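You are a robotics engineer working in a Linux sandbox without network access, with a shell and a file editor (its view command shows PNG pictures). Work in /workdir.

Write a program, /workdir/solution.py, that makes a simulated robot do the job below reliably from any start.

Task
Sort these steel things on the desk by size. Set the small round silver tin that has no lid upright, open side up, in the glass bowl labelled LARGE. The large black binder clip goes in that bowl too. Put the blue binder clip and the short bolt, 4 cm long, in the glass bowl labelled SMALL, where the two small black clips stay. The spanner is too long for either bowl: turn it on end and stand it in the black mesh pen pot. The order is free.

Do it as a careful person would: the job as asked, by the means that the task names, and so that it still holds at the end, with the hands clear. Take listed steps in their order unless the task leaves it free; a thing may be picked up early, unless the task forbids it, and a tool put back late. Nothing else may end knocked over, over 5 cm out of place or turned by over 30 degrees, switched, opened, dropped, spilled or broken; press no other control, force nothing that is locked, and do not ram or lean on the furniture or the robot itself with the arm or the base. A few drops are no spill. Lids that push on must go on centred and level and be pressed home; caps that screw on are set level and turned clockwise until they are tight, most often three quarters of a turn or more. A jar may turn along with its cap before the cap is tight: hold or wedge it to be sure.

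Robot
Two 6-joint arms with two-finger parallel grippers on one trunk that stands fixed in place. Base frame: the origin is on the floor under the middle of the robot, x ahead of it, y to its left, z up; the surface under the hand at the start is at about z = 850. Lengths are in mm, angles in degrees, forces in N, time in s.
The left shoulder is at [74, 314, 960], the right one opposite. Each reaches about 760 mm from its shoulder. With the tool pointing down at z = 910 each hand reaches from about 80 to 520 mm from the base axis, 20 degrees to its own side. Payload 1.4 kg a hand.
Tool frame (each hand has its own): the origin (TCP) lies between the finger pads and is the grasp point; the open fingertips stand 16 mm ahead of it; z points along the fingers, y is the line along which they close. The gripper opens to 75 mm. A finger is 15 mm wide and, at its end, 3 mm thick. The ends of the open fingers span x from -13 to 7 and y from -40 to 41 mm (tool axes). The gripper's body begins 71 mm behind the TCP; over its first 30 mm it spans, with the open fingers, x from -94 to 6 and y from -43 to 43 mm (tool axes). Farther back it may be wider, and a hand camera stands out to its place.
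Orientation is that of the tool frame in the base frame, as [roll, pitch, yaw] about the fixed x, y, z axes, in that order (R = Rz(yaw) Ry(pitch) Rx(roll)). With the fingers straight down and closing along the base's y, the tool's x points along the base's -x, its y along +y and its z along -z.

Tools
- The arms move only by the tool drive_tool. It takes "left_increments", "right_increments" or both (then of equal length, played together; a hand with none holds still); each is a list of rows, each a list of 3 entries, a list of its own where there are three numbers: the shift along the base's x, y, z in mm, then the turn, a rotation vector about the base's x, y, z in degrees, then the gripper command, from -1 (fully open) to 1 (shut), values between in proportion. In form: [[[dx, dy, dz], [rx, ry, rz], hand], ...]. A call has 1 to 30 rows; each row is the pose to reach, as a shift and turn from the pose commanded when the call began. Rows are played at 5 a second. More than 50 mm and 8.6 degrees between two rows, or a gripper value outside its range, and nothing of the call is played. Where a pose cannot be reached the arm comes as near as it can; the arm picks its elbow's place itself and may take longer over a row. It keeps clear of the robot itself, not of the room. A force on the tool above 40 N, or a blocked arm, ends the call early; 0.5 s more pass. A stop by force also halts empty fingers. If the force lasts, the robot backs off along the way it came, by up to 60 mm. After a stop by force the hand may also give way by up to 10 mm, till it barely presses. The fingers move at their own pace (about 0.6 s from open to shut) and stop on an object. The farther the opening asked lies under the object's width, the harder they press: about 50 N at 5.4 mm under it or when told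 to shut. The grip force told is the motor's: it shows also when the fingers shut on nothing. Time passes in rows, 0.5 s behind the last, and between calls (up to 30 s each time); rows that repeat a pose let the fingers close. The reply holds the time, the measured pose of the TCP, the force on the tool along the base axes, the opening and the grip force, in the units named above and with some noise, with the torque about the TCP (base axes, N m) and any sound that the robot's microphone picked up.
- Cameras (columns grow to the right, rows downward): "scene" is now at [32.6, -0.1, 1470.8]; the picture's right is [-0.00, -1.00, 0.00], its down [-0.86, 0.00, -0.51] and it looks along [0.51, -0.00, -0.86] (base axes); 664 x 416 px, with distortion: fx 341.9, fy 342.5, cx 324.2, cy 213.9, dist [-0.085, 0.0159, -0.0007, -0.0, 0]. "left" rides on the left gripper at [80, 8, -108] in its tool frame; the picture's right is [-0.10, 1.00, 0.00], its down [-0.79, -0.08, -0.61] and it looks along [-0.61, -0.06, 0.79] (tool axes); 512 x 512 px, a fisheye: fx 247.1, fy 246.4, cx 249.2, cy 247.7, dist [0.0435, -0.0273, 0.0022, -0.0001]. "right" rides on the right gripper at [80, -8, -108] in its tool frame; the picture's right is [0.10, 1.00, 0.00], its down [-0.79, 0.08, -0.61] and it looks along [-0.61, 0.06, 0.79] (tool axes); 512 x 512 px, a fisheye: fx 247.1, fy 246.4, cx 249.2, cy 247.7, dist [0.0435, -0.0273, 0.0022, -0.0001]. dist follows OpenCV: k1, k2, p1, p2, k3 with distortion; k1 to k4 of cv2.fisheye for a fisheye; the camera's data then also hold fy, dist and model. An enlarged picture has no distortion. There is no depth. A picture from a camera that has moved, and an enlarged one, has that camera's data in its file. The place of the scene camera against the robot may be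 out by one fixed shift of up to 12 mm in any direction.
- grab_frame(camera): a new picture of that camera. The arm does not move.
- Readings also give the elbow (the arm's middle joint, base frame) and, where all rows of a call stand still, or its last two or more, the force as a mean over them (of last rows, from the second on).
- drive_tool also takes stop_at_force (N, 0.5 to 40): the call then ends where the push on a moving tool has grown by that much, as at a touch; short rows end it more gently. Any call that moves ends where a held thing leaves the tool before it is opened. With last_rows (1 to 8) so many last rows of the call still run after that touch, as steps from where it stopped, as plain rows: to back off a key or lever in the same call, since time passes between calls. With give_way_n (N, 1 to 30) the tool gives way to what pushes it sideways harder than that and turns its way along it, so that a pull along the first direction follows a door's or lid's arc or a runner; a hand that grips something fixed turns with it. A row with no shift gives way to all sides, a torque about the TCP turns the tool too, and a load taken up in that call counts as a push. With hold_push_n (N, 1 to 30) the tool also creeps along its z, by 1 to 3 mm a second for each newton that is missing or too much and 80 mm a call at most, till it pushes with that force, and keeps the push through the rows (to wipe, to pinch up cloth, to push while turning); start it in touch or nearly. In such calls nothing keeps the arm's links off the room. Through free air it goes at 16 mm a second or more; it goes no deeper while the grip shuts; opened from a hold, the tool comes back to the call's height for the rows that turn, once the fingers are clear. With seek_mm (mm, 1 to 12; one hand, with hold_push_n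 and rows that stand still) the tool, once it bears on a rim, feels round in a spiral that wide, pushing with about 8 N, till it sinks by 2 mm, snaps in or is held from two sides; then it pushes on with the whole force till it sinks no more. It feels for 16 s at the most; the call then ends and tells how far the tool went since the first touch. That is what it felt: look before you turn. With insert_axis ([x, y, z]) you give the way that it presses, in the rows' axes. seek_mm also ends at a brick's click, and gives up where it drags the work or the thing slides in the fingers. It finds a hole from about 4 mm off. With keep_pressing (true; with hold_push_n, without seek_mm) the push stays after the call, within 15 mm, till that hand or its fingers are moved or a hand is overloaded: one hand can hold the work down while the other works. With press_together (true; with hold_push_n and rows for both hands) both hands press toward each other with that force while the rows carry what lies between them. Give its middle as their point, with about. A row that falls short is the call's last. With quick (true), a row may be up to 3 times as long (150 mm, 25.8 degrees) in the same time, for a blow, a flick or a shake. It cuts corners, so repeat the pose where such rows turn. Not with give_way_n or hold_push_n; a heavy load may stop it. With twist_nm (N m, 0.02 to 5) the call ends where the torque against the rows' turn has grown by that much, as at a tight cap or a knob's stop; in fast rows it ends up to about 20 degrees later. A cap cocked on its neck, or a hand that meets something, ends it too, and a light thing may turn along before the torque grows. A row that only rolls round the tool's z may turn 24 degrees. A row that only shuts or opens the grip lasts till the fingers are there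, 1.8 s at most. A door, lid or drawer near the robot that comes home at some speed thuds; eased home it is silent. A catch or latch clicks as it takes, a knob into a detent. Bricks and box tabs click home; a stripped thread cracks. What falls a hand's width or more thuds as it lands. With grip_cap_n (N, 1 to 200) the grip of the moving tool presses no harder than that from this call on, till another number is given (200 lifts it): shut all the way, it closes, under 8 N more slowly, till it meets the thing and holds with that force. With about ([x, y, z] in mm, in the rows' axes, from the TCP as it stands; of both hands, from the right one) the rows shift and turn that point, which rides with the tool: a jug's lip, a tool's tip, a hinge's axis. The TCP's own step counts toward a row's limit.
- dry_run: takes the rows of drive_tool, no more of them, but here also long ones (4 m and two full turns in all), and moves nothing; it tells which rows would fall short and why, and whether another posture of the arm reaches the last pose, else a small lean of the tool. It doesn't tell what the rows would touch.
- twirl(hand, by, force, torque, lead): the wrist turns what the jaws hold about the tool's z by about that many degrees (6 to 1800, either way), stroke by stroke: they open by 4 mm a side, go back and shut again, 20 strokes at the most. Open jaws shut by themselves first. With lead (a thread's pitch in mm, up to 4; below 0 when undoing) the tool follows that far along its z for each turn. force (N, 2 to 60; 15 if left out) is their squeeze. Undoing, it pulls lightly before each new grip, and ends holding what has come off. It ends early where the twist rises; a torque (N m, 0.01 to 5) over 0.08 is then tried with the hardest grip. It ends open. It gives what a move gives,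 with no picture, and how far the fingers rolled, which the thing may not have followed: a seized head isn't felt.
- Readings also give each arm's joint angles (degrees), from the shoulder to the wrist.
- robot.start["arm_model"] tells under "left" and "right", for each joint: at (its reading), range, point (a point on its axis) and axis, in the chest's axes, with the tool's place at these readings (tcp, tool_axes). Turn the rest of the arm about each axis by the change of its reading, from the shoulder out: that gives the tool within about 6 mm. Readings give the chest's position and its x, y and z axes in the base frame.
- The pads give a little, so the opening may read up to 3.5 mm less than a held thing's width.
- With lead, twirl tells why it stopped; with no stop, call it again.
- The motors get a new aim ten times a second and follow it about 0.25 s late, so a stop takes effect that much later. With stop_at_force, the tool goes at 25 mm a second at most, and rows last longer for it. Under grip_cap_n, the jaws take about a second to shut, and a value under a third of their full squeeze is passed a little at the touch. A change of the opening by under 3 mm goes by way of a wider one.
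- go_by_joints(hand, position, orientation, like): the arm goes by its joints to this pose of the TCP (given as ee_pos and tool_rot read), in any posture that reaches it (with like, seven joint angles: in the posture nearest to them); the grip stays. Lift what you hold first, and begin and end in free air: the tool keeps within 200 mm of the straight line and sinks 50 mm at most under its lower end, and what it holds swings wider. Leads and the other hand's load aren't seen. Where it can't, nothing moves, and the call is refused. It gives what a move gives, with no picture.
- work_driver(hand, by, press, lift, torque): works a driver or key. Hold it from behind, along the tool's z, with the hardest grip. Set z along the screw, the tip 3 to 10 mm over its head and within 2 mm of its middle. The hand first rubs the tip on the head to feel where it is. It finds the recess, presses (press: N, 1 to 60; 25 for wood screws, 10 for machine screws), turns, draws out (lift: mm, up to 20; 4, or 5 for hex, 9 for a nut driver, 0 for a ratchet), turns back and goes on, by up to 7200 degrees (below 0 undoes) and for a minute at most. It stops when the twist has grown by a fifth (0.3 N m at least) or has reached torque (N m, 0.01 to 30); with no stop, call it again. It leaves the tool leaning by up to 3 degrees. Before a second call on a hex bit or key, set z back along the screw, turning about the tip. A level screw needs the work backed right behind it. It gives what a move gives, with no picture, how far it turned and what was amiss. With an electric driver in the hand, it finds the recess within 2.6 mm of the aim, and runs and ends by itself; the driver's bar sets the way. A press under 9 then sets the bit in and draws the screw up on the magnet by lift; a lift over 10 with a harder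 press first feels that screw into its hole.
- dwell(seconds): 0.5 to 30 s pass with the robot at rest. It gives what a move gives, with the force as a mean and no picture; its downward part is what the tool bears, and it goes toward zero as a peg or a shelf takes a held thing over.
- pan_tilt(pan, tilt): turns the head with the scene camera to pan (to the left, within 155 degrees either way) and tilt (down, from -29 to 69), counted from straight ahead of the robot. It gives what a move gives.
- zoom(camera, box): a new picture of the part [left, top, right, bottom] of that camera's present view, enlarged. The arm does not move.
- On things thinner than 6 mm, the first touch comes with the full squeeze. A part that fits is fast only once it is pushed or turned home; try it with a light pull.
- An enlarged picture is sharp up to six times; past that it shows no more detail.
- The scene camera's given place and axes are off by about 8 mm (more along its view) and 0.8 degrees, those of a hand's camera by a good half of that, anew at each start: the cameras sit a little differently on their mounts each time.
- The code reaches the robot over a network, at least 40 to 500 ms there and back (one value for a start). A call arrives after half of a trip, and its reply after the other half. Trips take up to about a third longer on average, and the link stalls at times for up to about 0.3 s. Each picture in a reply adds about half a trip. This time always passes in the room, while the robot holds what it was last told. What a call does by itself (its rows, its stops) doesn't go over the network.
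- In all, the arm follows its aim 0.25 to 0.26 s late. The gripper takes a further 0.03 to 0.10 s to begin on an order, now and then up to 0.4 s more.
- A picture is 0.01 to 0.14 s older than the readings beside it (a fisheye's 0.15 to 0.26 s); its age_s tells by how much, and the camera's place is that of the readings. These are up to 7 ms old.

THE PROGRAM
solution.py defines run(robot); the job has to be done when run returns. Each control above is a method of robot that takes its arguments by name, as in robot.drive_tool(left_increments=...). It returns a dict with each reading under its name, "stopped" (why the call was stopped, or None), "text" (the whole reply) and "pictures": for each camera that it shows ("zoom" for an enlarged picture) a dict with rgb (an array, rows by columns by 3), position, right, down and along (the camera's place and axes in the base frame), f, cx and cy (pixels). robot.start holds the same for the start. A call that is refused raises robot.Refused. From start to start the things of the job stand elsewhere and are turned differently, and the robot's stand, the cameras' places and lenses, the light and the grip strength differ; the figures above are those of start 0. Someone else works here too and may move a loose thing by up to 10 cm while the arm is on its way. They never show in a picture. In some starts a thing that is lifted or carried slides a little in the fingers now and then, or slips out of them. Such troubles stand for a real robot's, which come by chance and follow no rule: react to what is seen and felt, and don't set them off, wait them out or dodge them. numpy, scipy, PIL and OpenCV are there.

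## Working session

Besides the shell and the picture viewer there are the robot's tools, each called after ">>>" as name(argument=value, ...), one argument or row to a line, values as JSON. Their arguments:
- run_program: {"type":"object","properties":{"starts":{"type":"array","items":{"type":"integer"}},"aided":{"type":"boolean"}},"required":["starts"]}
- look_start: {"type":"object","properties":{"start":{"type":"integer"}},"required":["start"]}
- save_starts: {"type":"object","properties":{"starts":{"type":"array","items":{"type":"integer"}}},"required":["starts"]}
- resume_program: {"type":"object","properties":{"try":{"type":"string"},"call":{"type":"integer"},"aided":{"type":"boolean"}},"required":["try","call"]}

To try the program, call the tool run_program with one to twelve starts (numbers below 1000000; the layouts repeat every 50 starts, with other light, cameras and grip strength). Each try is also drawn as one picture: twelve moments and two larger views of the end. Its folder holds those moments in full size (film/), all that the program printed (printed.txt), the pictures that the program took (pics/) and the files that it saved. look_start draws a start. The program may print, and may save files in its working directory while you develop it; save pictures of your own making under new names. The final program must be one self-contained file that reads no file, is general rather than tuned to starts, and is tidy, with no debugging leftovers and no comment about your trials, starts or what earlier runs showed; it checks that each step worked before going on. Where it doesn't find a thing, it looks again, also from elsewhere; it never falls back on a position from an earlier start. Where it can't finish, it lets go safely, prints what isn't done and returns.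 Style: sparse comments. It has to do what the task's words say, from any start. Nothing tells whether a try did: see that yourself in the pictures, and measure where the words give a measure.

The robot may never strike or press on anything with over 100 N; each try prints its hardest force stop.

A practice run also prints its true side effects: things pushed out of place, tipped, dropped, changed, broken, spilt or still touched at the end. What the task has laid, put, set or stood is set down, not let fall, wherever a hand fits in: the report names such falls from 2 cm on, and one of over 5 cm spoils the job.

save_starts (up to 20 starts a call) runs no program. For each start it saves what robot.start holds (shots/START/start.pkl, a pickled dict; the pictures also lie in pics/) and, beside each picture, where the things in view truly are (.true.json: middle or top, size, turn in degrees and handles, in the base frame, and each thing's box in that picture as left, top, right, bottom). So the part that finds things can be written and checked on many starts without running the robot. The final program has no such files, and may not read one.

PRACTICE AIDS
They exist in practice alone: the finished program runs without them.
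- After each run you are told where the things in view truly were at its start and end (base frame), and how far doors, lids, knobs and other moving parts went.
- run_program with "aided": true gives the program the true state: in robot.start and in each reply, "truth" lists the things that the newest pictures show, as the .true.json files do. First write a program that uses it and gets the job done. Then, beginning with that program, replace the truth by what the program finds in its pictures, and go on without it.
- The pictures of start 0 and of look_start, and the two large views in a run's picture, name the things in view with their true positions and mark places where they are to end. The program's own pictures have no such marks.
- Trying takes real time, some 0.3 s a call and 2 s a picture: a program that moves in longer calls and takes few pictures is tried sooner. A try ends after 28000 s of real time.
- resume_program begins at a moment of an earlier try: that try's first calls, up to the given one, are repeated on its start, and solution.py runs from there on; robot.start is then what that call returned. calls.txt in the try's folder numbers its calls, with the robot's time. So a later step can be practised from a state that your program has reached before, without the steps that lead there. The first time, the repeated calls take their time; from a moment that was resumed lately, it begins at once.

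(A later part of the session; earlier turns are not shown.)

```bash
cd /workdir; cat src/p4_arm.py; cat dev/t20.py
```

```text
# ---------------------------------------------------------------- the arms

# joint zeros (6), base shift (3), camera shift (3) and turn (3), give of four joints per N m
SPREAD = np.array([1.2, 1, 1, 4, 2, 4, 15, 12, 8, 5, 5, 5, 0.6, 0.6, 0.6, 0.08, 0.1, 0.3, 0.6])
TYPICAL = np.concatenate([np.zeros(15), [0.1, 0.15, 0.4, 0.8]])
LINK_MASSES = (1.5, 1.0, 0.45, 0.4, 0.75)
HOME = np.array([0.0, 27.0, 93.0, 60.0, 90.0, 0.0])
CRUISE = 112
MARGIN = 1.5
# the arm does not follow its aim well with the elbow or the wrist nearly in line
SINGULAR = np.array([[0, 0], [0, 0], [29, 0], [0, 0], [10, -10], [0, 0]])


def retreat(R):
    """The shifts by which the hand leaves a standing thing."""
    return np.array([up * UP - back * R[..., 2] for back, up in ((10, 4), (20, 9), (30, 16), (36, 30), (40, 55))])


class Arm:
    """One arm. Poses are true poses on the map; joint angles are as the motors read them."""

    def __init__(self, robot, side, desk):
        self.robot, self.side, self.desk = robot, side, desk
        self.sign = 1 if side == "left" else -1
        self.chain = Chain(robot.start["arm_model"][side], np.array(robot.start["chest position"]))
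        tcp, _, pivots, axes = self.chain.forward(HOME)
        self.levers = jacobian(tcp, pivots, axes, 0.0)[0]
        self.read(robot.start)
        self.aim, self.opening, self.load, self.parked = self.q, STROKE, None, False
        camera, (p, R) = View(robot.start["pictures"][side]), self.reported
        self.mount = R.T @ (camera.eye - p), R.T @ camera.axes
        self.fit, self.sightings, self.tips, self.calibrated = TYPICAL.copy(), [], None, False

    def read(self, reply):
        self.reported = (np.array(reply[f"{self.side}_ee_pos"]),
                         Rotation.from_euler("xyz", reply[f"{self.side}_tool_rot"], degrees=True).as_matrix())
        self.q = self.chain.inverse(*self.reported, np.array(reply[f"{self.side}_joint angles"])[JOINTS])[0][0]
        self.width = reply[f"{self.side}_width"]

    # kinematics

    def offsets(self, q, fit):
        """How far the joints truly stand from their readings.

        Their zeros are off, which turns the hand; the shift that this would give at home is taken out of the readings.
        """
        tcp, tool, pivots, axes = self.chain.forward(q)
        centres = [(pivots[:, 1] + pivots[:, 2]) / 2, (pivots[:, 2] + pivots[:, 3]) / 2, pivots[:, 3], pivots[:, 4],
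                   (pivots[:, 5] + tcp) / 2 - 20 * tool[:, :, 0]]
        torque = np.zeros((len(tcp), 6))
        for link, (mass, centre) in enumerate(zip(LINK_MASSES, centres), 2):
            moment = np.cross(centre[:, None] - pivots[:, :link], -UP) * mass * 9.81e-3
            torque[:, :link] += (moment * axes[:, :link]).sum(2)
        return fit[:6] - joint_step(jacobian(tcp, pivots, axes), fit[:6] @ self.levers) + torque * np.pad(fit[15:], 1)

    def bounds(self, q):
        """The true joint angles, and the readings between which both they and the readings keep off their limits."""
        offsets, (low, high) = self.offsets(q, self.fit), self.chain.limits.T
        return (q + offsets, low + np.maximum(SINGULAR[:, 0], -offsets) + MARGIN,
                high + np.minimum(SINGULAR[:, 1], -offsets) - MARGIN)

    def poses(self, q, fit=None):
        fit = self.fit if fit is None else fit
        p, R = self.chain.forward(q + self.offsets(q, fit))[:2]
        return p + fit[6:9], R

    def pose(self):
        return [part[0] for part in self.poses(self.q)]

    def camera_mount(self, fit):
        return self.mount[0] + fit[9:12], turn(fit[12:15]) @ self.mount[1]

    def solve(self, p, R, seed=None, weight=4.0):
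        """Joint angles for true poses, and how many degrees each keeps from the limits (below 0: out of reach)."""
        q, short = self.chain.inverse(p - self.fit[6:9], R, seed, self.bounds, weight)
        _, low, high = self.bounds(q)
        spare = np.minimum(q - low, high - q).min(1) + MARGIN
        return q, np.where(short < 0.5, spare, -short)

    def holding(self):
        return -5 < self.width - self.load.width < 6

    def body(self):
        points = hand_points(round(self.width))
        return points if self.load is None else np.vstack([points, self.load.points])

    def hulls(self, q):
        """The hand and its load as convex parts on the map."""
        hulls = hand_hulls(self.width) + ([] if self.load is None else self.load.hulls)
        return [carried(hull, *self.poses(q))[0] for hull in hulls]

    def outline(self):
        """The whole arm as convex parts on the map."""
        pivots = self.chain.forward(self.q + self.offsets(self.q, self.fit))[2][0] + self.fit[6:9]
        girth = block(*[(-42, 42)] * 3)
        links = [np.vstack([a + girth, b + girth]) for a, b in zip(pivots[1:-1], pivots[2:])]
        return [*links, carried(CAMERA_HULL, *self.pose()), *self.hulls(self.q)]

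    # motion

    def play(self, path, **options):
        """Sends joint aims as rows."""
        self.parked = False
        path = np.clip(np.atleast_2d(path), *(self.chain.limits + 0.9 * SINGULAR + [0.5, -0.5]).T)
        for first in range(0, len(path), 28):
            part = path[first:first + 28]
            p, R = self.chain.forward(np.vstack([self.aim, part]))[:2]
            rows = [[(p[k] - p[0]).tolist(), turn_between(R[k], R[0]).tolist(), 1 - 2 * self.opening / STROKE]
                    for k in range(1, len(p))]
            reply = self.robot.drive_tool(**{f"{self.side}_increments": rows}, **options)
            self.read(reply)
            self.aim = self.q if reply["stopped"] else part[-1]
            if reply["stopped"]:
                raise Setback(f"the {self.side} arm stopped: {reply['stopped']}")
            if any("out of reach" in key for key in reply) and np.linalg.norm(self.reported[0] - p[-1]) > 25:
                self.follow(self.q, 0.5)
                raise Setback(f"the {self.side} arm fell short of its aim")

    def follow(self, path, pace=1.0):
        """Moves the aim through a joint path at an even speed, easing in and out."""
        path = np.vstack([self.aim, path])
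        path = np.vstack([np.linspace(a, b, int(np.abs(b - a).max()) + 2)[1:] for a, b in zip(path[:-1], path[1:])])
        path = np.vstack([self.aim, path])
        p, R = self.chain.forward(path)[:2]
        lengths = np.maximum.reduce([np.linalg.norm(np.diff(p, axis=0), axis=1) / 36, np.abs(np.diff(path, axis=0)).max(1) / 7,
                                     np.linalg.norm(turn_between(R[1:], R[:-1]), axis=1) / 7])
        clock = np.append(0, np.cumsum(lengths + 1e-9)) / pace
        count = int(clock[-1] + 0.5) + 1 + 2 * (clock[-1] > 2)
        speed = np.minimum(np.minimum(np.arange(count), np.arange(count)[::-1]) * 0.3 + 0.4, 1)
        moments = np.cumsum(speed) / speed.sum() * clock[-1]
        self.play(np.column_stack([np.interp(moments, clock, joint) for joint in path.T]))

    def column(self, q, top):
        """The joint path straight up from a posture; where a joint runs out, the hand leans."""
        p, R = (part[0] for part in self.poses(q))
        heights = np.arange(top - p[2], 0, -15)[::-1]
        if not len(heights):
            return q[None]
        return np.vstack([q, self.solve(p + heights[:, None] * UP, R, q, 0.3)[0]])

    def rise(self, height, pace=0.5):
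        self.follow(self.column(self.q, self.pose()[0][2] + height), pace)

    def climb(self, top):
        """Rises straight up out of a tight place, in steps that are corrected sideways."""
        p, R = self.pose()
        for step in (6, 10, 14):
            self.steer(np.append(p[:2], min(self.pose()[0][2] + step, top)), R)
        self.rise(max(top - self.pose()[0][2], 0.0))

    def back_off(self):
        """Draws the open fingers back and up from a thing that stands between them."""
        p, R = self.pose()
        self.follow(self.solve(p + retreat(R), R, self.q, 1.0)[0] + self.aim - self.q, 0.3)

    def route(self, goal):
        """Up, across and down, no higher than it takes to stay well clear of everything."""
        ends, body, ways = self.poses(np.array([self.q, goal]))[0][:, 2], self.body(), []
        least = CRUISE if self.load is None and np.abs(goal - self.q).max() > 12 else 30
        for top in (0, *(ends.max() + np.array([0, 20, 40, 65, 90, 120, 160, 200, 250]))):
            up, down = self.column(self.q, top), self.column(goal, top)[::-1]
            across = np.linspace(up[-1], down[0], int(np.abs(down[0] - up[-1]).max() / 1.5) + 2)
            points = carried(body, *self.poses(across))
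            gap = min(clearance(points, self.desk.obstacles()).min(), points[..., 2].min() - DESK - least + 22)
            ways.append((gap, (up, across, down)))
            if gap > 22:
                break
        gap, way = max(ways, key=lambda way: way[0])
        if gap < 10:
            raise Setback(f"the {self.side} arm found no free way")
        return way

    def travel(self, goal):
        up, across, down = self.route(goal)
        pace = 1.0 if self.load is None else 0.7
        if len(up) > 1:
            self.follow(up, 0.7 * pace)
        self.follow(across, pace)
        if len(down) > 1:
            self.follow(down + (self.aim - self.q) / 2, 0.6 * pace)

    def descend(self, goal):
        down = self.column(goal, self.pose()[0][2])[::-1]
        self.follow(down + (self.aim - self.q) / 2, 0.5)

    def steer(self, p, R):
        """Moves the aim by what the hand still lacks of a pose."""
        self.follow(self.aim + self.solve(p, R, self.q, 0.5)[0] - self.q, 0.4)

    def settle(self, p, R):
        """Brings the hand over a point; its height matters little."""
        for _ in range(5):
            at = self.pose()[0]
            if np.linalg.norm((p - at)[:2]) < 1.5:
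                break
            self.steer(np.append(p[:2], at[2]), R)
        if np.linalg.norm((p - self.pose()[0])[:2]) > 6:
            raise Setback(f"the {self.side} hand could not be brought over its aim")

    def lower(self, p, R, feel=0.0):
        """Sinks straight down to a pose, and on by feel, unless the hand meets something; tells how far above it stays.

        Friction lets the aim run ahead of the hand, so a halt well above the pose has to last to count as a touch.
        """
        stalled, slack = 0.0, 14.0
        for _ in range(70):
            height = self.pose()[0][2] - p[2]
            lag = self.pose()[0][2] - self.poses(self.aim)[0][0, 2]
            if stalled > 3.5 + 4 * max(height - 1, 0) and lag > feel - 1 or stalled > 6 and lag > slack + 6 or height + feel < 0.8:
                break
            step = min(np.clip(0.6 * (height - 6), 2, 15), max(height + feel, 1.2), 15 if stalled < 1 else 3)
            self.steer(p + (height - step) * UP, R)
            sunk = height - (self.pose()[0][2] - p[2])
            if sunk > 0.4 * step:
                stalled, slack = 0.0, max(slack, lag)
            else:
                stalled += step - sunk
            note("   lower", round(step, 1), round(sunk, 1), round(lag, 1), (self.pose()[0] - p).round(1), turn_between(self.pose()[1], R).round(1), level=2)  #D
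        at, axes = self.pose()
        self.follow(self.solve(at - (1.5 + 0.7 * feel) * UP, axes, self.q, 0.5)[0])
        return self.pose()[0][2] - p[2]

    def sweep(self, stroke):
        """Slides the fingertips just over the desk, and back a little."""
        p, R = self.pose()
        for part in (*np.linspace(0, 1, 9), 0.85):
            self.steer(p + 1.5 * UP + part * stroke, R)

    def open(self, opening):
        if self.opening != opening:
            self.opening = opening
            self.play(self.aim)

    def shut(self, force):
        self.opening = 0.0
        self.play([self.aim] * 4, grip_cap_n=force)

    def park(self):
        if self.parked:
            return
        if not self.desk.vessels:
            self.rise(max(0.0, DESK + 170 - self.pose()[0][2]), 0.8)
        goal = self.solve(np.array([272, 512 * self.sign, DESK + 170]), attitude(45 * self.sign, 15))[0][0]
        self.travel(goal)
        self.parked = True

    # sight

    def place_camera(self, view, q, fit):
        (p,), (R,) = self.poses(q, fit)
        eye, axes = self.camera_mount(fit)
        other = copy.copy(view)
        other.eye, other.axes = p + R @ eye, R @ axes
        return other

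    def picture(self):
        """A picture of the hand camera at its best known place, with the hand masked out."""
        self.read(self.robot.dwell(seconds=0.5))
        view = View(self.robot.grab_frame(camera=self.side)["pictures"][self.side])
        R = view.axes @ self.mount[1].T
        q = self.chain.inverse(view.eye - R @ self.mount[0], R, self.q)[0][0]
        view = self.place_camera(view, q, self.fit)
        view.hide(self.hulls(q), 8 if self.calibrated else 16)
        view.q = q
        return view

    def look(self):
        """A picture registered on the map; each one that fits refines the arm's calibration."""
        view, atlas = self.picture(), self.desk.atlas
        placed, information, quality = atlas.register(view) if len(self.sightings) > 1 else (view, None, 0.0)
        if quality < 0.5 and len(self.sightings) < 4:
            errors = combinations((-4.5, 0, 4.5, 9), (-9, -4.5, 0, 4.5, 9)).T / (1 + len(self.sightings))
            guesses = [self.place_camera(view, view.q, self.fit + np.pad([bend, 0, twist], (3, 13))) for bend, twist in errors]
            for guess in atlas.locate(guesses)[:4]:
                placed, information, quality = max((placed, information, quality), atlas.register(guess), key=lambda r: r[2])
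                if quality > 0.55:
                    break
        note("  look", self.side, round(quality, 2), (placed.eye - view.eye).round(1), turn_between(placed.axes, view.axes).round(1))  #D
        odd = self.calibrated and np.linalg.norm(turn_between(placed.axes, view.axes)) > 3
        if quality < 0.45 or (odd and quality < 0.7):
            return view
        spread = 4 * np.linalg.inv(information) + np.diag([0.5] * 3 + [0.15] * 3) ** 2
        self.sightings.append((view.q, placed.eye, placed.axes, np.linalg.cholesky(np.linalg.inv(spread)).T))
        self.refit()
        fitted = self.place_camera(view, view.q, self.fit)
        lever = self.poses(view.q)[0][0] - fitted.eye
        rest = placed.eye - fitted.eye + (placed.axes @ fitted.axes.T - np.eye(3)) @ lever
        effect = np.hstack([np.eye(3), np.radians(np.cross(np.eye(3), lever)).T])
        doubt = 4 * effect @ np.linalg.inv(information) @ effect.T
        self.fit[6:9] += np.clip(np.linalg.solve(np.eye(3) + 1.6 * doubt, rest), -4, 4)
        note("  rest", rest.round(1), level=2)  #D
        return placed

    def refit(self):
        q, eyes, axes, weights = (np.array(part) for part in zip(*self.sightings))
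        weights[-1] *= 1.5

        def misfit(x):
            fit = TYPICAL + x * SPREAD
            (p, R), (eye, mount) = self.poses(q, fit), self.camera_mount(fit)
            errors = np.hstack([p + R @ eye - eyes, turn_between(R @ mount, axes)])
            parts = [(weights @ errors[..., None]).ravel(), x]
            if self.tips is not None:
                view, pixels, points = self.tips
                view.eye, view.axes = eye, mount
                parts.append((view.project(points) - pixels).ravel() / 1.5)
            return np.concatenate(parts)

        result = least_squares(misfit, (self.fit - TYPICAL) / SPREAD, loss="soft_l1", f_scale=2.5)
        self.fit = TYPICAL + result.x * SPREAD
        note("  refit", len(q), round(result.cost), self.fit.round(1), level=2)  #D

    def find_tips(self, views):
        """The fingertips are where the part that stays dark in all pictures ends."""
        view = copy.copy(views[0])
        view.eye, view.axes = self.camera_mount(self.fit)
        lightest = np.max([v.bright - np.percentile(v.bright, 80) for v in views], 0)
        points, pixels = FINGERTIP + np.outer([-1, 1], [0, self.width / 2 + 1.5, 0]), []
        for column, row in np.rint(view.project(points)).astype(int):
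            window = cv2.resize(lightest[row - 25:row + 35, column - 25:column + 25], None, fx=4, fy=4)
            _, labels = cv2.connectedComponents(np.uint8(window < np.percentile(window, (4, 70)).mean()))
            cells = np.argwhere(labels == np.bincount(labels[-1], minlength=2)[1:].argmax() + 1)
            if not len(cells) or cells[0, 0] == 0:
                return
            pixels.append((cells[cells[:, 0] < cells[0, 0] + 6].mean(0)[::-1] - 1.5) / 4 + [column - 25, row - 25])
        note("  tips", (np.array(pixels) - view.project(points)).round(1).tolist())  #D
        self.tips = view, np.array(pixels), points
        self.refit()

    def viewpoint(self, target, height, yaws, margin=0.0):
        """A posture, higher than the vessels, from which the camera sees a place from as straight above as can be."""
        yaw, pitch, roll, dx, dy = combinations(yaws, (0, 12, 24, 36), (-25, 0, 25), (-180, -130, -90, -55, -25, 0),
                                                (-100, -50, 0, 50, 100))
        R, (eye, axes) = attitude(yaw, pitch, roll), self.camera_mount(self.fit)
        offset = np.column_stack([dx, dy, np.full_like(dx, height)])
        p = target + offset - R @ eye
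        sight = np.einsum("nij,ni->nj", R @ axes, -unit(offset))
        cost = np.hypot(dx, dy) + 0.4 * np.abs(roll) + 300 * np.maximum(np.abs(sight[:, 0]) - 0.4, 0)
        cost += 400 * np.maximum(np.abs(sight[:, 1] + 0.42) - 0.12, 0)
        for batch in np.array_split(np.argsort(cost), len(cost) // 150):
            q, spare = self.solve(p[batch], R[batch])
            points = carried(self.body(), p[batch] - margin * UP, R[batch])
            good = (spare > 4) & (clearance(points, self.desk.obstacles()) > 12) & (points[..., 2].min(1) > DESK + CRUISE)
            if good.any():
                return q[good.argmax()]
        return None

    def calibrate(self):
        """Looks at the desk from several postures until the arm's errors are known."""
        vessels = sorted((vessel.at for vessel in self.desk.vessels.values()), key=lambda at: -self.sign * at[1])
        near, middle, views = vessels[0], vessels[1], []
        stations = [((near + middle) / 2 - [70, 0, 0], 260, 0), (near - [70, 0, 0], 250, -80), (middle - [60, 0, 0], 240, 70),
                    (near - [20, 0, 0], 205, 0), (near - [130, 0, 0], 205, 75), (middle - [130, 0, 0], 205, -40),
                    (near - [100, 0, 0], 260, 30), (middle - [100, 0, 0], 270, 0)]
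        for target, height, twist in stations:
            ahead = target - self.chain.pivots[0]
            yaw = np.degrees(np.arctan2(ahead[1], ahead[0])) + self.sign * twist
            q = self.viewpoint(target, height, yaw + np.array([-12, 0, 12]), 0 if self.sightings else 28)
            if q is not None:
                self.travel(q)
                views.append(self.look())
            if len(self.sightings) >= 5:
                break
        if len(self.sightings) < 3:
            raise Setback(f"the {self.side} arm could not be calibrated")
        self.find_tips(views)
        self.calibrated = True
from lib import *
st=pickle.load(open('/workdir/runs/018_start22/rec.pkl','rb'))[0]
a=Arm(None,'right',None) if 0 else None
class R: start=st
a=Arm(R,'right',None); rng=np.random.default_rng(0)
for z in ([0,0,0,0,0,0],[0.3,-0.5,0,5.7,1.5,-2],[-.4,1,-.5,-5,-.6,4.8],[0,0,0,8,3,-7]):
    a.fit=TYPICAL.copy(); a.fit[:6]=z
    q=rng.uniform([-20,10,32.6,25,60,-100],[50,60,100,86,120,100],(3000,6)); t,lo,hi=a.bounds(q); ok=((q>lo+1)&(q<hi-1)).all(1); q=q[ok]
    p,Rm=a.poses(q); ok=(Rm[:,2,2]<-0.3)&(p[:,2]>850); q,p,Rm=q[ok],p[ok],Rm[ok]
    t0=time.time(); s,spare=a.solve(p,Rm); dt=time.time()-t0
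    pp,RR=a.poses(s); e=np.linalg.norm(pp-p,axis=1)
    print(z,len(q),'t %.2f'%dt,'unreached',(spare<0).sum(),'err',np.percentile(e,(50,99,100)).round(2).tolist(),'dq',np.percentile(np.abs(s-q).max(1),(50,90,99,100)),'elbow of unreached',np.percentile(q[spare<0,2],(0,50,100)) if (spare<0).any() else '')
    # columns near extension
    q0=a.solve(np.array([578,-198,885.]),attitude(80,32,0))[0][0]; c=a.column(q0,1010); print(np.hstack([c,a.bounds(c)[0][:,2:4],a.poses(c)[0]]))
```

```bash
cd /workdir; cat src/p5_plan.py; cat src/p6_job.py
```

```text
# ---------------------------------------------------------------- planning

HOPELESS = 500


class Load:
    """A thing as it sits in the hand, in the tool frame."""

    def __init__(self, thing, p, R):
        shape = SHAPES[thing.kind]
        self.kind, self.width, self.source = thing.kind, shape.width, None
        self.axes = R.T @ turn(thing.yaw * UP)
        self.origin = R.T @ (thing.at - p)
        self.points = np.float32(self.local(shape.points))
        self.solid = self.points[shape.solid][::2]
        self.hulls = [self.local(part) for part in (*shape.parts, *shape.wires)]
        self.centre = self.local(shape.height / 2 * UP)
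        self.foot = self.local(np.array([np.sign(self.centre @ self.axes[:, 0]) * shape.reach, 0, 4]))

    def local(self, points):
        return points @ self.axes.T + self.origin


class Move:
    """A pose at which the fingers shut on a load, open, or begin a stroke."""

    def __init__(self, p, R, opening, cost, load=None):
        self.p, self.R, self.opening, self.cost, self.load, self.stroke = p, R, opening, cost, load, None


def crowding(gap, wanted):
    """The cost of keeping less than the wanted gap."""
    return 2 * np.maximum(wanted - gap, 0) + 15 * np.maximum(0.4 * wanted - gap, 0) + 1000 * (gap < 0.5)


def strain(spare):
    return 1.5 * np.maximum(10 - spare, 0) + 1000 * (spare < 2.5)


def hand_gaps(p, R, openings, obstacles):
    """The clearance of the hand from the obstacles, and of its body from the desk."""
    gaps = np.zeros(len(p))
    for opening in np.unique(openings):
        hand, chosen = hand_points(opening), np.broadcast_to(openings == opening, len(p))
        points = carried(hand, p[chosen], R[chosen])
        gaps[chosen] = np.minimum(clearance(points, obstacles), points[:, hand[:, 2] < -30, 2].min(1) - DESK - 4)
    return gaps


def stand_off(R, opening):
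    """How far the TCP is above the desk when a fingertip touches it."""
    return -16 * R[:, 2, 2] + np.maximum(-7 * R[:, 2, 0], 4 * R[:, 2, 0]) + np.abs(R[:, 2, 1]) * opening / 2


def plan_grasps(arm, thing, obstacles):
    """Ways to take a thing from the desk, the best first."""
    shape, round_thing = SHAPES[thing.kind], thing.kind == "tin"
    most = {"tin": 0, "bolt": 28}.get(thing.kind, 14)
    headings, skews = np.arange(0, 360, 15 if round_thing else 180), np.arange(-most, most + 1, 7)
    heading, skew, pitch, roll, grip, play = combinations(
        headings, skews, (-10, 0, 8, 16, 24, 32, 40), (-15, -10, -5, 0, 5, 10, 15), shape.grips, (13, 20, 28))
    R, opening = attitude(thing.yaw + heading + skew, pitch, roll), np.minimum(shape.width + play, STROKE)
    lowest = stand_off(R, opening) + 7 * round_thing
    ahead = np.minimum((lowest - 0.55 * shape.flank) / -R[:, 2, 2], 14)
    p = (thing.placed(np.outer(grip, [1, 0, 0])) - R[:, :, 2] * ahead[:, None]) * [1, 1, 0] + np.outer(DESK + lowest, UP)
    miss = np.abs(R[:, 2, 1]) * (opening + shape.width) / 2
    cost = 0.7 * np.abs(skew) + 0.8 * np.abs(roll) + 25 * np.maximum(miss - 0.45 * shape.flank, 0)
    cost += 0.1 * np.abs(pitch - (6 if thing.kind == "spanner" else 16)) + 0.7 * np.maximum(pitch - 26, 0)
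    cost += strain(arm.solve(p, R)[1]) + 2 * (0 < grip) * (grip < 10)
    order = np.argsort(cost)[:(cost < 1000).sum()]
    keep = np.concatenate([order[pitch[order] == value][:260] for value in np.unique(pitch)])
    p, R, opening, cost = p[keep], R[keep], opening[keep], cost[keep]
    others = [obstacle for obstacle in obstacles if obstacle is not thing]
    cost += crowding(hand_gaps(p, R, opening, others), 12) + crowding(hand_gaps(p, R, opening, [thing]), 10) / 2
    moves, styles = [], set()
    for k, source in zip(np.argsort(cost), keep[np.argsort(cost)]):
        style = (0 if round_thing else heading[source], pitch[source], grip[source] > 0)
        if cost[k] < HOPELESS and style not in styles:
            styles.add(style)
            aligned = Thing(thing.kind, p[k], thing.yaw + skew[source])
            aligned.at = thing.placed(np.array([grip[source], 0, 0])) - turn(aligned.yaw * UP)[:, 0] * grip[source]
            moves.append(Move(p[k], R[k], opening[k], cost[k], Load(aligned, p[k], R[k])))
    return moves


def reachable(arm, R, anchor, point):
    """Those attitudes in which the arm can bring a point of the tool near a place."""
    return R[arm.solve(point - R @ anchor, R)[1] > 0]


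def cheapest(arm, p, R, opening, cost, obstacles, wanted, limit):
    """Adds the costs of the hand's clearance and of the arm's posture, and picks the best pose under a limit."""
    best = None
    for batch in np.array_split(np.argsort(cost), len(cost) // 250 + 1)[:8]:
        batch = batch[cost[batch] < limit]
        if not len(batch):
            break
        gaps = hand_gaps(p[batch], R[batch], opening, obstacles)
        total = cost[batch] + crowding(gaps, wanted)
        viable = total < limit
        if viable.any():
            total[viable] += strain(arm.solve(p[batch[viable]], R[batch[viable]])[1])
        k = total.argmin()
        if total[k] < limit:
            best, limit = Move(p[batch[k]], R[batch[k]], opening, total[k]), total[k]
            best.gap = gaps[k]  #D
    return best


def room_opposite(arm, bowl, spots, obstacles):
    """For each spot in a bowl, what it would cost to lay a clip on the far side of the floor from it."""
    costs = []
    for away in unit(bowl.at - spots):
        heading = np.degrees(np.arctan2(away[1], away[0]))
        R = attitude(*combinations(heading + np.array([-25, 0, 25, 155, 180, 205]), (0, 12, 22, 32, 42), (-10, 0, 10)))
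        p = bowl.at + 18 * away + 28 * UP - 14 * R[:, :, 2]
        move = cheapest(arm, p, R, 38, np.zeros(len(p)), obstacles, 8, 50)
        costs.append(25 if move is None else move.cost / 2)
    return np.array(costs)


def plan_set_down(arm, load, bowl, contents, obstacles, limit):
    """Where to let go of a small thing: low over the bowl's floor and clear of what lies there."""
    opening = round(load.width + 6)
    obstacles = [Thing("wall", bowl.at), *(obstacle for obstacle in obstacles if obstacle is not bowl)]
    if load.kind == "tin":
        heading, tilt = combinations(np.arange(0, 360, 10), (-8, 0, 8, 16))
        R = turn(np.outer(heading, UP)) @ load.axes.T @ turn(np.outer(tilt, [0, -1, 0]))
        spots = circle(bowl.at, 10.5, 12)
        cost = room_opposite(arm, bowl, spots, obstacles)
    else:
        R = attitude(*combinations(np.arange(0, 360, 20), (0, 12, 22, 32, 42, 52), (-20, -10, 0, 10, 20)))
        spots = np.vstack([bowl.at, circle(bowl.at, 9, 6), circle(bowl.at, 16, 12), circle(bowl.at, 22, 16), circle(bowl.at, 26, 16)])
        cost = 0.15 * np.linalg.norm(spots - bowl.at, axis=1)
    R = reachable(arm, R, load.centre, bowl.at + 15 * UP)
    if not len(R):
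        return None
    R, spots, cost = np.repeat(R, len(spots), 0), np.tile(spots, (len(R), 1)), np.tile(cost, len(R))
    tips = block((-4, 7), np.outer((-1, 1), (load.width / 2, opening / 2 + 3)).ravel(), [16])
    p, solid = spots - R @ load.centre, load.solid
    points = carried(np.vstack([solid, tips, load.points[::3]]), p, R)
    radius = np.linalg.norm(points[..., :2] - np.float32(bowl.at[:2]), axis=2)
    lift = (DESK + np.interp(radius + 2, *PROFILES["bowl"]) - points[..., 2]).max(1) + 1.5
    points[..., 2] += lift[:, None]
    beside = clearance(points[:, :len(solid) + len(tips)] * np.float32([1, 1, 0]) + np.float32(DESK + 8) * np.float32(UP), contents)
    for _ in range(5):
        step = np.clip(1.5 * (1 - clearance(points, contents)), 0, 6)
        lift, points[..., 2] = lift + step, points[..., 2] + step[:, None]
    p, near = p + lift[:, None] * UP, clearance(points, contents)
    floor = DESK + np.interp(np.linalg.norm(spots - bowl.at, axis=1) + 6, *PROFILES["bowl"])
    fall = (p + R @ load.centre)[:, 2] - floor - 1.5 - SHAPES[load.kind].height / 2
    cost = cost + 20 * np.abs(R[:, 2, 1]) + crowding(49 - radius.max(1), 6)
    if load.kind == "tin":
        cost += 1.5 * np.degrees(np.arccos(np.minimum(R[:, 2] @ load.axes[:, 2], 1)))
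    wanted = 3 if load.kind == "large clip" else 8
    cost += 4 * np.maximum(wanted - beside, 0) + 0.8 * np.maximum(wanted - near, 0) + 1000 * (near < 0)
    move = None
    for extra in (0, 5, 10, 17, 25, 34):
        drop = (1 + (load.kind == "tin")) * (fall + extra) + 3 * np.maximum(fall + extra - 16, 0) + 1000 * (fall + extra > 42)
        move = cheapest(arm, p + extra * UP, R, opening, cost + drop, obstacles, 10, move.cost if move else limit) or move
    if move is not None:  #D
        k = (np.abs(p - move.p)[:, :2].sum(1) + np.abs(R - move.R).sum((1, 2))).argmin(); move.info = (fall[k] + move.p[2] - p[k, 2], beside[k], near[k], *(spots[k] - bowl.at)[:2])  #D
    return move


def plan_stand(arm, load, pot, obstacles, limit):
    """Where to let go of the spanner: its foot on the pot's floor, its shaft leaning close to the rim."""
    down = unit(load.foot - load.centre)
    upright = Rotation.align_vectors([-UP], [down])[0].as_matrix()
    heading, toward, lean = combinations(np.arange(0, 360, 10), np.arange(0, 360, 30), (5, 11))
    side = turn(np.outer(toward, UP))
    R = turn(side[:, :, 1] * lean[:, None]) @ turn(np.outer(heading, UP)) @ upright
    p = pot.at + 4 * UP + side[:, :, 0] * np.where(lean > 8, 4, 12)[:, None] - R @ load.foot
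    shaft = carried(load.points, p, R)
    radius = np.linalg.norm(shaft[..., :2] - pot.at[:2], axis=2) * (shaft[..., 2] < DESK + pot.height + 2)
    cost = crowding(35 - radius.max(1), 8)
    cost += 4 * (1 - (side[:, :, 0] * R[:, :, 2]).sum(1)) + strain(arm.solve(p, R)[1])
    hiding = R[:, :, 2] @ unit((pot.at - arm.desk.view.eye) * [1, 1, 0])
    cost += 40 * np.maximum(hiding - 0.65, 0)
    viable = cost < limit
    p, R, cost = p[viable], R[viable], cost[viable]
    cost += crowding(np.min([hand_gaps(p + shift, R, 45, obstacles) for shift in retreat(R)[1:4]], 0), 12)
    return cheapest(arm, p, R, 45, cost, obstacles, 18, limit)


def plan_release(arm, load, vessel, contents, obstacles, limit=HOPELESS):
    if vessel.kind == "pot":
        return plan_stand(arm, load, vessel, obstacles, limit)
    return plan_set_down(arm, load, vessel, contents, obstacles, limit)


def plan_transfer(arms, thing, vessel, contents, obstacles, failed):
    """The arm, grasp and release that together cost the least; attitudes that have failed are shunned."""
    options = [(grasp, arm) for arm in arms for grasp in plan_grasps(arm, thing, obstacles)]
    for grasp, _ in options:
        grasp.cost += sum(max(30 - np.linalg.norm(turn_between(grasp.R, R)), 0) for R in failed)
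    others, best, least = [obstacle for obstacle in obstacles if obstacle is not thing], None, HOPELESS
    for count, (grasp, arm) in enumerate(sorted(options, key=lambda option: option[0].cost)[:40]):
        if grasp.cost + 2 * count + 4 > least:
            break
        release = plan_release(arm, grasp.load, vessel, contents, others, least - grasp.cost)
        if release is not None:
            best, least = (arm, grasp, release), grasp.cost + release.cost
    return best


def plan_nudge(arms, thing, desk, length=42, opening=6):
    """The arm and the move by which the fingertips push a thing over the desk into the open."""
    obstacles, shape, best, least = desk.obstacles(), SHAPES[thing.kind], None, HOPELESS
    others, points = [obstacle for obstacle in obstacles if obstacle is not thing], thing.placed(shape.points)
    R = attitude(*combinations(np.arange(0, 360, 15), (0, 12, 24, 36), (-24, -12, 0, 12, 24)))
    for way, offset in itertools.product(circle([0, 0, 0], 1, 24), (0, -0.7, 0.7)):
        gaps = clearance(points + np.outer(np.linspace(0, length, 5), way)[:, None], others)
        if gaps.min() < min(gaps[0], 5) - 1 or gaps[-1] < min(gaps[0] + 5, FAR) or desk.depth(points + length * way).min() < 20:
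            continue
        spot = thing.placed(np.array([offset * shape.points[shape.solid, 0].max(), 0, 0]))
        behind = np.where(np.abs((spot - points) @ np.cross(UP, way)) < 9, (spot - points) @ way, 0)
        p = (spot - (behind.max() + 10) * way - 16 * R[:, :, 2]) * [1, 1, 0] + np.outer(DESK + stand_off(R, opening), UP)
        stroke = (behind.max() - behind[shape.solid].max() + 6 + length) * way
        cost = crowding(gaps[-1], FAR) + 10 * (1 + way[0]) + 20 * np.abs(R[:, 2, 1]) + 20 * abs(offset)
        cost += crowding(np.min([hand_gaps(p + part * stroke, R, opening, others) for part in (0.5, 1)], 0), 8)
        for arm in arms:
            move = cheapest(arm, p, R, opening, cost + strain(arm.solve(p + stroke, R)[1]), obstacles, 8, least)
            if move is not None:
                move.stroke, best, least = stroke, (arm, move), move.cost
    return best


# ---------------------------------------------------------------- the job

GOALS = {"tin": "LARGE", "large clip": "LARGE", "blue clip": "SMALL", "bolt": "SMALL", "spanner": "pot"}
SQUEEZE = {"tin": 25, "large clip": 30, "blue clip": 25, "bolt": 35, "spanner": 30}
ATTEMPTS = 6
SEARCHES = 3
ROUNDS = 30


class Job:
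    def __init__(self, robot):
        self.robot, self.desk = robot, Desk(robot)
        self.arms = {side: Arm(robot, side, self.desk) for side in ("left", "right")}
        self.places, self.contents, self.done = {}, {}, set()
        self.attempts, self.failed = dict.fromkeys(GOALS, 0), {kind: [] for kind in GOALS}
        self.misses, self.doubted, self.upturned = dict.fromkeys(GOALS, 0), set(), False

    def use(self, arm):
        """Gives one arm the desk to itself."""
        for other in self.arms.values():
            if other is not arm:
                other.park()
        return arm

    def carrier(self):
        return next((arm for arm in self.arms.values() if arm.load is not None), None)

    def loose(self):
        """The kinds that are neither in their place nor in a hand."""
        held = self.carrier() and self.carrier().load.kind
        return [kind for kind in GOALS if kind not in self.done and kind != held]

    def pending(self):
        """The kinds that are still worth a try, those that were not found last."""
        return sorted((kind for kind in self.loose() if self.attempts[kind] < ATTEMPTS and self.misses[kind] < SEARCHES),
                      key=self.misses.get)

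    # looking

    def survey(self):
        self.use(None)
        self.desk.survey(self.loose())
        self.desk.filled &= "spanner" not in self.desk.things
        truth_check(self)  #D

    def prepare(self):
        """Calibrates the arms and tells the bowls apart: SMALL is the one that holds the black clips."""
        for side, arm in self.arms.items():
            if not arm.calibrated:
                self.use(arm).calibrate()
            self.inspect(side)
        large, small = sorted(self.arms, key=lambda side: self.contents[side].black)
        self.places = {"SMALL": small, "LARGE": large, "pot": "pot"}

    def track(self, view, place):
        """Updates a vessel's place from a picture."""
        known = self.desk.vessels[place]
        found = fit_rim(view, known)
        note("  rim", place, (found.at - known.at)[:2].round(1), round(found.score, 2), round(found.seen, 2))  #D
        if found.seen > 0.3 and found.score < 0.35:
            self.doubt(place, f"the rim of a {known.kind} is not where it was")
        elif found.seen > 0.3:
            known.at = found.at

    def doubt(self, subject, complaint):
        """Asks for a new survey, unless the last one has already found the subject where it is now taken to be."""
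        at = {**self.desk.vessels, **self.desk.things}[subject].at
        if not any(name == subject and np.linalg.norm(at - place) < 6 for name, place in self.doubted):
            self.doubted.add((subject, tuple(at)))
            raise Setback(complaint)

    def inspect(self, place):
        """Looks into a bowl from above and notes what lies in it."""
        arm, bowl = self.use(self.arms[place]), self.desk.vessels[place]
        arm.open(STROKE)
        q = arm.viewpoint(bowl.at, 200, np.arange(-140, 141, 20))
        if q is None:
            raise Setback("no view into a bowl was found")
        arm.travel(q)
        view = arm.look()
        self.track(view, place)
        self.contents[place] = Contents(view, bowl)
        note("  inspect", place, round(self.contents[place].tin.score, 2), self.contents[place].black)  #D
        return self.contents[place]

    def heap(self, place):
        """What lies in a vessel, as obstacles; a bowl that has moved is looked into again."""
        if place == "pot":
            return []
        if np.linalg.norm(self.contents[place].at - self.desk.vessels[place].at) > 4 and self.carrier() is None:
            self.inspect(place)
        return self.contents[place].placed(self.desk.vessels[place].at)

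    def confirm(self, kind):
        """Looks whether a thing is in its vessel."""
        place = self.places[GOALS[kind]]
        if place == "pot":
            self.use(None)
            sign = self.desk.pot_change() if self.desk.filled else 0
        else:
            before, now = self.contents[place], self.inspect(place)
            sign = now.tin.score if kind == "tin" else now.change(before)
        note("  sign", kind, sign)  #D
        if sign > SIGNS[kind]:
            self.done.add(kind)
            self.upturned |= kind == "tin" and not self.contents[place].hollow
        return kind in self.done

    def search(self, kind):
        """Looks for what the scene camera does not find: in its vessel, then over the desk with the hand cameras."""
        desk = self.desk
        if self.confirm(kind):
            return
        for side in sorted(self.arms, key=lambda side: side != self.places[GOALS[kind]]):
            arm, bowl = self.arms[side], desk.vessels[side].at
            out = np.array([0, 130 * arm.sign, 0])
            for target in (bowl + out / 3 + [60, 0, 0], desk.vessels["pot"].at + [60, 0, 0], bowl + out - [90, 0, 0], bowl - [130, 0, 0]):
                q = arm.viewpoint(target, 240, np.arange(-140, 141, 20))
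                if q is not None:
                    self.use(arm).travel(q)
                    desk.find_things(arm.look(), [kind])
                    if kind in desk.things:
                        return
        self.misses[kind] += 1

    def check_vessels(self, arm):
        """Makes sure, by the scene camera and by the hand's, that the vessels are still where the map has them."""
        desk = self.desk
        hand = arm.look()
        scene = desk.enlarge(np.mean([vessel.at for vessel in desk.vessels.values()], 0) + 60 * UP, 0.42).moved(desk.error)
        scene.hide(arm.outline(), 6)
        keep("check", scene, *desk.vessels.values())  #D
        for place, vessel in desk.vessels.items():
            steep = unit(vessel.at + vessel.height * UP - hand.eye)[2] < -0.5
            fits = [fit for fit in (fit_rim(view, vessel) for view in [scene, hand][:1 + steep]) if fit.seen > 0.3]
            note("  vessel", place, steep, [(round(f.score, 2), round(f.seen, 2), round(np.linalg.norm(f.at - vessel.at), 1)) for f in fits])  #D
            if fits and max(fit.score for fit in fits) < 0.33:
                self.doubt(place, f"the rim of a {vessel.kind} is not where it was")

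    def check_neighbours(self, view, target):
        """Makes sure that what lies near a thing is still where the map has it."""
        for thing in self.desk.things.values():
            if thing is not target and np.linalg.norm(thing.at - target.at) < 120 + thing.reach:
                fit = self.desk.measure(view, thing, 5, 5)
                note("  near", thing.kind, round(fit.score, 2), round(fit.seen, 2))  #D
                if fit.seen > 0.8 and fit.score < 0.12:
                    self.doubt(thing.kind, f"the {thing.kind} is not where it was")

    # moving things

    def hover(self, arm, p, R, height):
        """Brings the hand over a pose, first above the vessels and then as low as is safe, and looks."""
        q = arm.solve(p, R)[0][0]
        for extra in (0, 15, 30, 50, 75):
            low = arm.column(q, p[2] + height + extra)[-1]
            points = carried(arm.body(), *arm.poses(low))
            if clearance(points, self.desk.obstacles())[0] > 13:
                break
        high = arm.column(low, p[2] + height + extra + DESK + CRUISE - points[..., 2].min())[-1]
        self.use(arm).travel(high)
        self.check_vessels(arm)
        arm.descend(low)
        return arm.look()

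    def plan(self, thing):
        """The arm and the move that take a thing, or else push it to where it can be taken."""
        place = self.places[GOALS[thing.kind]]
        for arms in ([arm for side, arm in self.arms.items() if place in (side, "pot")], self.arms.values()):
            plan = plan_transfer(arms, thing, self.desk.vessels[place], self.heap(place), self.desk.obstacles(),
                                 self.failed[thing.kind])
            if plan is not None:
                note("pick", thing.kind, plan[0].side, describe(plan[1]), "->", describe(plan[2]))  #D
                return plan[:2]
        plan = plan_nudge(self.arms.values(), thing, self.desk)
        if plan is None:
            raise Setback(f"no way to move the {thing.kind} was found")
        note("nudge", thing.kind, plan[0].side, describe(plan[1]), plan[1].stroke)  #D
        return plan

    def reach(self, kind):
        """Looks at a thing from close by and lowers the open fingers onto it; gives the arm and its move."""
        desk = self.desk
        for _ in range(3):
            thing = desk.things[kind]
            arm, move = self.plan(thing)
            self.use(arm).open(move.opening)
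            view = self.hover(arm, move.p, move.R, max(42, 105 - (move.R @ arm.mount[0])[2]))
            seen = desk.measure(view, thing, 16, 14)
            note("  seen", (seen.at - thing.at)[:2].round(1), round(seen.yaw - thing.yaw, 1), round(seen.score, 2), round(seen.seen, 2))  #D
            keep("hover", view, seen)  #D
            if seen.score < 0.8 * LEAST_FIT[kind]:
                self.failed[kind] += [move.R] * (self.attempts[kind] > 1)
                raise Setback(f"the {kind} is not where it was")
            self.check_neighbours(view, thing)
            desk.things[kind] = seen
            if np.linalg.norm(seen.at - thing.at) < 7 and abs(seen.yaw - thing.yaw) < 8:
                break
        else:
            raise Setback(f"the {kind} could not be pinned down")
        twist = turn((seen.yaw - thing.yaw) * UP)
        move.p, move.R = seen.at + twist @ (move.p - thing.at), twist @ move.R
        arm.settle(move.p, move.R)
        short = arm.lower(move.p, move.R, 0 if kind == "tin" else 5)
        note("  down", round(short, 1), (arm.pose()[0] - move.p).round(1), turn_between(arm.pose()[1], move.R).round(1))  #D
        if short > 4.5:
            self.failed[kind].append(move.R)
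            raise Setback(f"the fingers met something over the {kind}")
        return arm, move

    def pick(self, kind):
        arm, move = self.reach(kind)
        if move.load is None:
            arm.sweep(move.stroke)
            raise Setback(f"the {kind} had to be pushed into the open")
        arm.shut(SQUEEZE[kind])
        note("  width", arm.width)  #D
        if not -4.5 < arm.width - move.load.width < 5.5:
            arm.open(move.opening)
            self.failed[kind].append(move.R)
            raise Setback(f"the grip on the {kind} failed")
        arm.load, arm.load.source = move.load, (arm.pose()[0], move.R)
        del self.desk.things[kind]
        arm.rise(30, 0.3)
        self.check_grip(arm)

    def check_grip(self, arm):
        if not arm.holding():
            raise Setback(f"the {arm.load.kind} is no longer in the fingers")

    def deliver(self, arm):
        desk, kind = self.desk, arm.load.kind
        place = self.places[GOALS[kind]]
        vessel = desk.vessels[place]
        release = plan_release(arm, arm.load, vessel, self.heap(place), desk.obstacles())
        if release is None:
            self.failed[kind].append(arm.load.source[1])
            self.put_back(arm)
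            raise Setback(f"no way to set the {kind} down was found")
        before = vessel.at
        bottom = carried(arm.body(), release.p, release.R)[:, 2].min()
        view = self.hover(arm, release.p, release.R, DESK + vessel.height + 24 - bottom)
        self.check_grip(arm)
        keep("over", view)  #D
        if place == "pot":  #D
            keep("overpot", desk.enlarge(vessel.at + 170 * UP, 0.3).moved(desk.error), vessel)  #D
        self.track(view, place)
        p = release.p + vessel.at - before
        arm.settle(p, release.R)
        short = arm.lower(p, release.R, 6 if place == "pot" else 0)
        note("  set", describe(release), round(short, 1), (arm.pose()[0] - p).round(1), turn_between(arm.pose()[1], release.R).round(1), arm.width)  #D
        self.check_grip(arm)
        if short > (25 if place == "pot" else 12):
            raise Setback(f"the {kind} met something on its way down")
        arm.open(release.opening)
        arm.load = None
        if place == "pot":
            arm.back_off()
            arm.rise(25)
            desk.filled = True
        else:
            arm.climb(DESK + vessel.height + 40)
        if not self.confirm(kind):
            raise Setback(f"the {kind} was not seen in its place")

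    def put_back(self, arm):
        """Sets what the hand holds down where it was taken."""
        p, R = arm.load.source
        self.hover(arm, p, R, 42)
        arm.settle(p, R)
        if arm.lower(p, R) > 15:
            raise Setback(f"the {arm.load.kind} could not be put back")
        arm.open(arm.width + 14)
        arm.load = None
        arm.climb(p[2] + 60)

    def recover(self):
        """Gets the hands out of wherever they are; what is still held stays held."""
        for arm in self.arms.values():
            if not arm.parked:
                arm.read(self.robot.dwell(seconds=0.5))
                if arm.load is not None and not arm.holding():
                    arm.load = None
                arm.climb(arm.pose()[0][2] + 60)
                if arm.load is None:
                    arm.open(STROKE)

    def work(self):
        """One round: map the desk and move one thing."""
        self.survey()
        if not self.places:
            self.prepare()
            self.survey()
        arm = self.carrier()
        kind = arm.load.kind if arm else self.pending()[0]
        if arm is None and kind not in self.desk.things:
            self.search(kind)
            if kind not in self.desk.things:
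                return
        self.attempts[kind] += 1
        if arm is None:
            self.pick(kind)
        elif self.attempts[kind] % 3 == 0:
            self.failed[kind].append(arm.load.source[1])
            self.put_back(arm)
            raise Setback(f"the {kind} needs another grip")
        self.deliver(self.carrier())

    def finish(self):
        for _ in range(3):
            try:
                if self.carrier() is not None:
                    self.put_back(self.carrier())
                self.use(None)
                break
            except (Setback, self.robot.Refused) as trouble:
                print(f"Clearing the hands: {trouble}.")
        for kind in GOALS:
            if kind not in self.done:
                print(f"Not done: the {kind} has not been seen in its place.")
        if self.upturned:
            print("Not done: the tin does not stand open side up.")

    def run(self):
        troubled = False
        for _ in range(ROUNDS):
            try:
                if troubled:
                    self.recover()
                troubled = False
                if self.carrier() is None and not self.pending():
                    break
                self.work()
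            except (Setback, self.robot.Refused) as trouble:
                print(f"Looking again: {trouble}.")
                troubled = True
        self.finish()


def run(robot):
    robot = Recorder(robot)  #D
    Job(robot).run()
    robot.finish()  #D
```

```bash
cd /workdir; python3 dev/t20.py; ls runs | tail -30
```

```text
[0, 0, 0, 0, 0, 0] 2127 t 0.10 unreached 0 err [0.0, 0.0, 0.0] dq [0. 0. 0. 0.] elbow of unreached 
[[   5.8   58.9   35.6   73.5   59.1  -71.5   36.4   73.7  578.  -198.   885. ]
 [   5.8   59.1   34.2   74.6   59.1  -71.5   35.    74.8  578.  -198.   890. ]
 [   5.8   58.2   32.5   76.2   59.1  -71.1   33.3   76.4  578.  -198.   905. ]
 [   5.8   56.5   32.5   76.4   59.1  -70.6   33.3   76.6  578.  -198.   920. ]
 [   5.8   54.8   32.5   76.6   59.   -70.    33.3   76.8  577.9 -198.   935. ]
 [   5.8   53.1   32.5   76.6   59.   -69.4   33.3   76.8  577.9 -198.   950. ]
 [   5.7   51.5   32.5   76.5   58.9  -68.8   33.3   76.7  577.9 -198.   964.9]
 [   5.7   49.8   32.5   76.3   58.8  -68.1   33.3   76.5  577.9 -198.   979.9]
 [   5.6   48.2   32.5   75.9   58.7  -67.4   33.3   76.2  577.8 -198.   994.9]
 [   5.6   46.6   32.5   75.5   58.6  -66.6   33.3   75.8  577.8 -198.  1009.9]]
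[0.3, -0.5, 0, 5.7, 1.5, -2] 1840 t 0.17 unreached 0 err [0.0, 0.01, 0.05] dq [0.  0.  0.  0.9] elbow of unreached 
[[   5.3   51.1   49.    62.9   57.5  -69.8   36.4   73.7  578.  -198.   885. ]
 [   5.3   51.2   47.7   64.1   57.5  -69.8   34.7   75.1  578.  -198.   890. ]
 [   5.3   51.8   43.1   67.9   57.5  -69.7   28.6   79.6  578.  -198.   905. ]
 [   5.3   52.9   37.5   71.9   57.5  -69.5   20.4   84.9  577.8 -198.   919.9]
 [   5.3   52.2   35.4   72.9   57.5  -68.8   17.4   86.3  579.3 -197.9  935.5]
 [   5.2   51.2   33.8   73.4   57.4  -68.3   15.2   87.   581.5 -197.7  950.8]
 [   5.    50.2   32.6   72.8   57.8  -57.5   13.6   86.5  579.2 -197.7  965.1]
 [   5.    48.6   32.5   73.    57.5  -58.6   14.1   86.4  578.9 -197.7  980.1]
 [   5.    46.8   32.5   73.5   57.2  -61.7   14.8   86.5  578.4 -197.9  995. ]
 [   5.    45.1   32.5   73.9   56.9  -64.9   15.5   86.5  577.9 -198.  1009.9]]
[-0.4, 1, -0.5, -5, -0.6, 4.8] 2112 t 0.20 unreached 0 err [0.0, 0.0, 0.02] dq [0.  0.  0.  0.1] elbow of unreached 
[[   6.4   61.1   32.5   75.2   59.8  -74.8   55.4   60.9  567.9 -198.3  881.4]
 [   6.4   60.1   32.5   75.6   59.8  -74.6   55.1   61.4  567.9 -198.3  890. ]
 [   6.4   58.4   32.5   76.1   59.8  -74.2   54.5   62.3  567.9 -198.3  905. ]
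 [   6.4   56.7   32.5   76.5   59.8  -73.8   53.9   63.   567.9 -198.3  920. ]
 [   6.4   55.1   32.5   76.8   59.8  -73.3   53.4   63.7  567.8 -198.3  935. ]
 [   6.3   53.4   32.5   77.    59.8  -72.8   52.8   64.2  567.8 -198.3  950. ]
 [   6.3   51.8   32.5   77.1   59.8  -72.2   52.2   64.7  567.8 -198.3  964.9]
 [   6.3   50.2   32.5   77.    59.7  -71.6   51.6   65.   567.8 -198.3  979.9]
 [   6.3   48.6   32.5   76.9   59.7  -71.    50.9   65.2  567.7 -198.3  994.9]
 [   6.2   47.    32.5   76.6   59.6  -70.3   50.3   65.3  567.7 -198.3 1009.9]]
[0, 0, 0, 8, 3, -7] 1692 t 0.16 unreached 0 err [0.0, 0.06, 0.09] dq [0.  0.  6.4 9.3] elbow of unreached 
[[   4.5   48.    53.6   59.4   55.6  -66.1   36.4   73.7  578.  -198.   885. ]
 [   4.5   48.1   52.2   60.6   55.6  -66.1   34.6   75.1  578.  -198.   890. ]
 [   4.5   48.7   47.7   64.5   55.6  -66.    28.2   79.8  577.9 -198.   905. ]
 [   4.5   49.9   41.8   68.7   55.6  -65.8   19.2   85.6  577.7 -198.   919.9]
 [   4.5   48.7   40.6   69.6   55.5  -65.1   17.6   86.5  578.  -198.   935. ]
 [   4.4   47.9   38.5   69.7   55.4  -64.5   14.6   87.1  582.2 -197.7  951.1]
 [   4.3   46.7   37.4   69.9   55.2  -63.8   13.1   87.3  583.7 -197.5  966.7]
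 [   4.2   45.5   36.1   70.1   55.   -63.    11.4   87.6  585.1 -197.4  982.5]
 [   4.1   42.9   37.7   68.8   54.9  -61.4   15.3   85.1  585.3 -197.4  999. ]
 [   4.    41.7   36.6   68.5   54.6  -60.4   14.1   84.8  586.7 -197.4 1015.1]]
011_start53
011_start54
011_start56
011_start58
011_start63
012_start51
013_start51
014_start51
015_start102
015_start103
015_start104
015_start105
015_start106
015_start107
016_start104
016_start105
016_start108
016_start109
016_start110
016_start112
017_start113
017_start114
017_start115
017_start116
018_start20
018_start21
018_start22
018_start23
018_start24
018_start25
```

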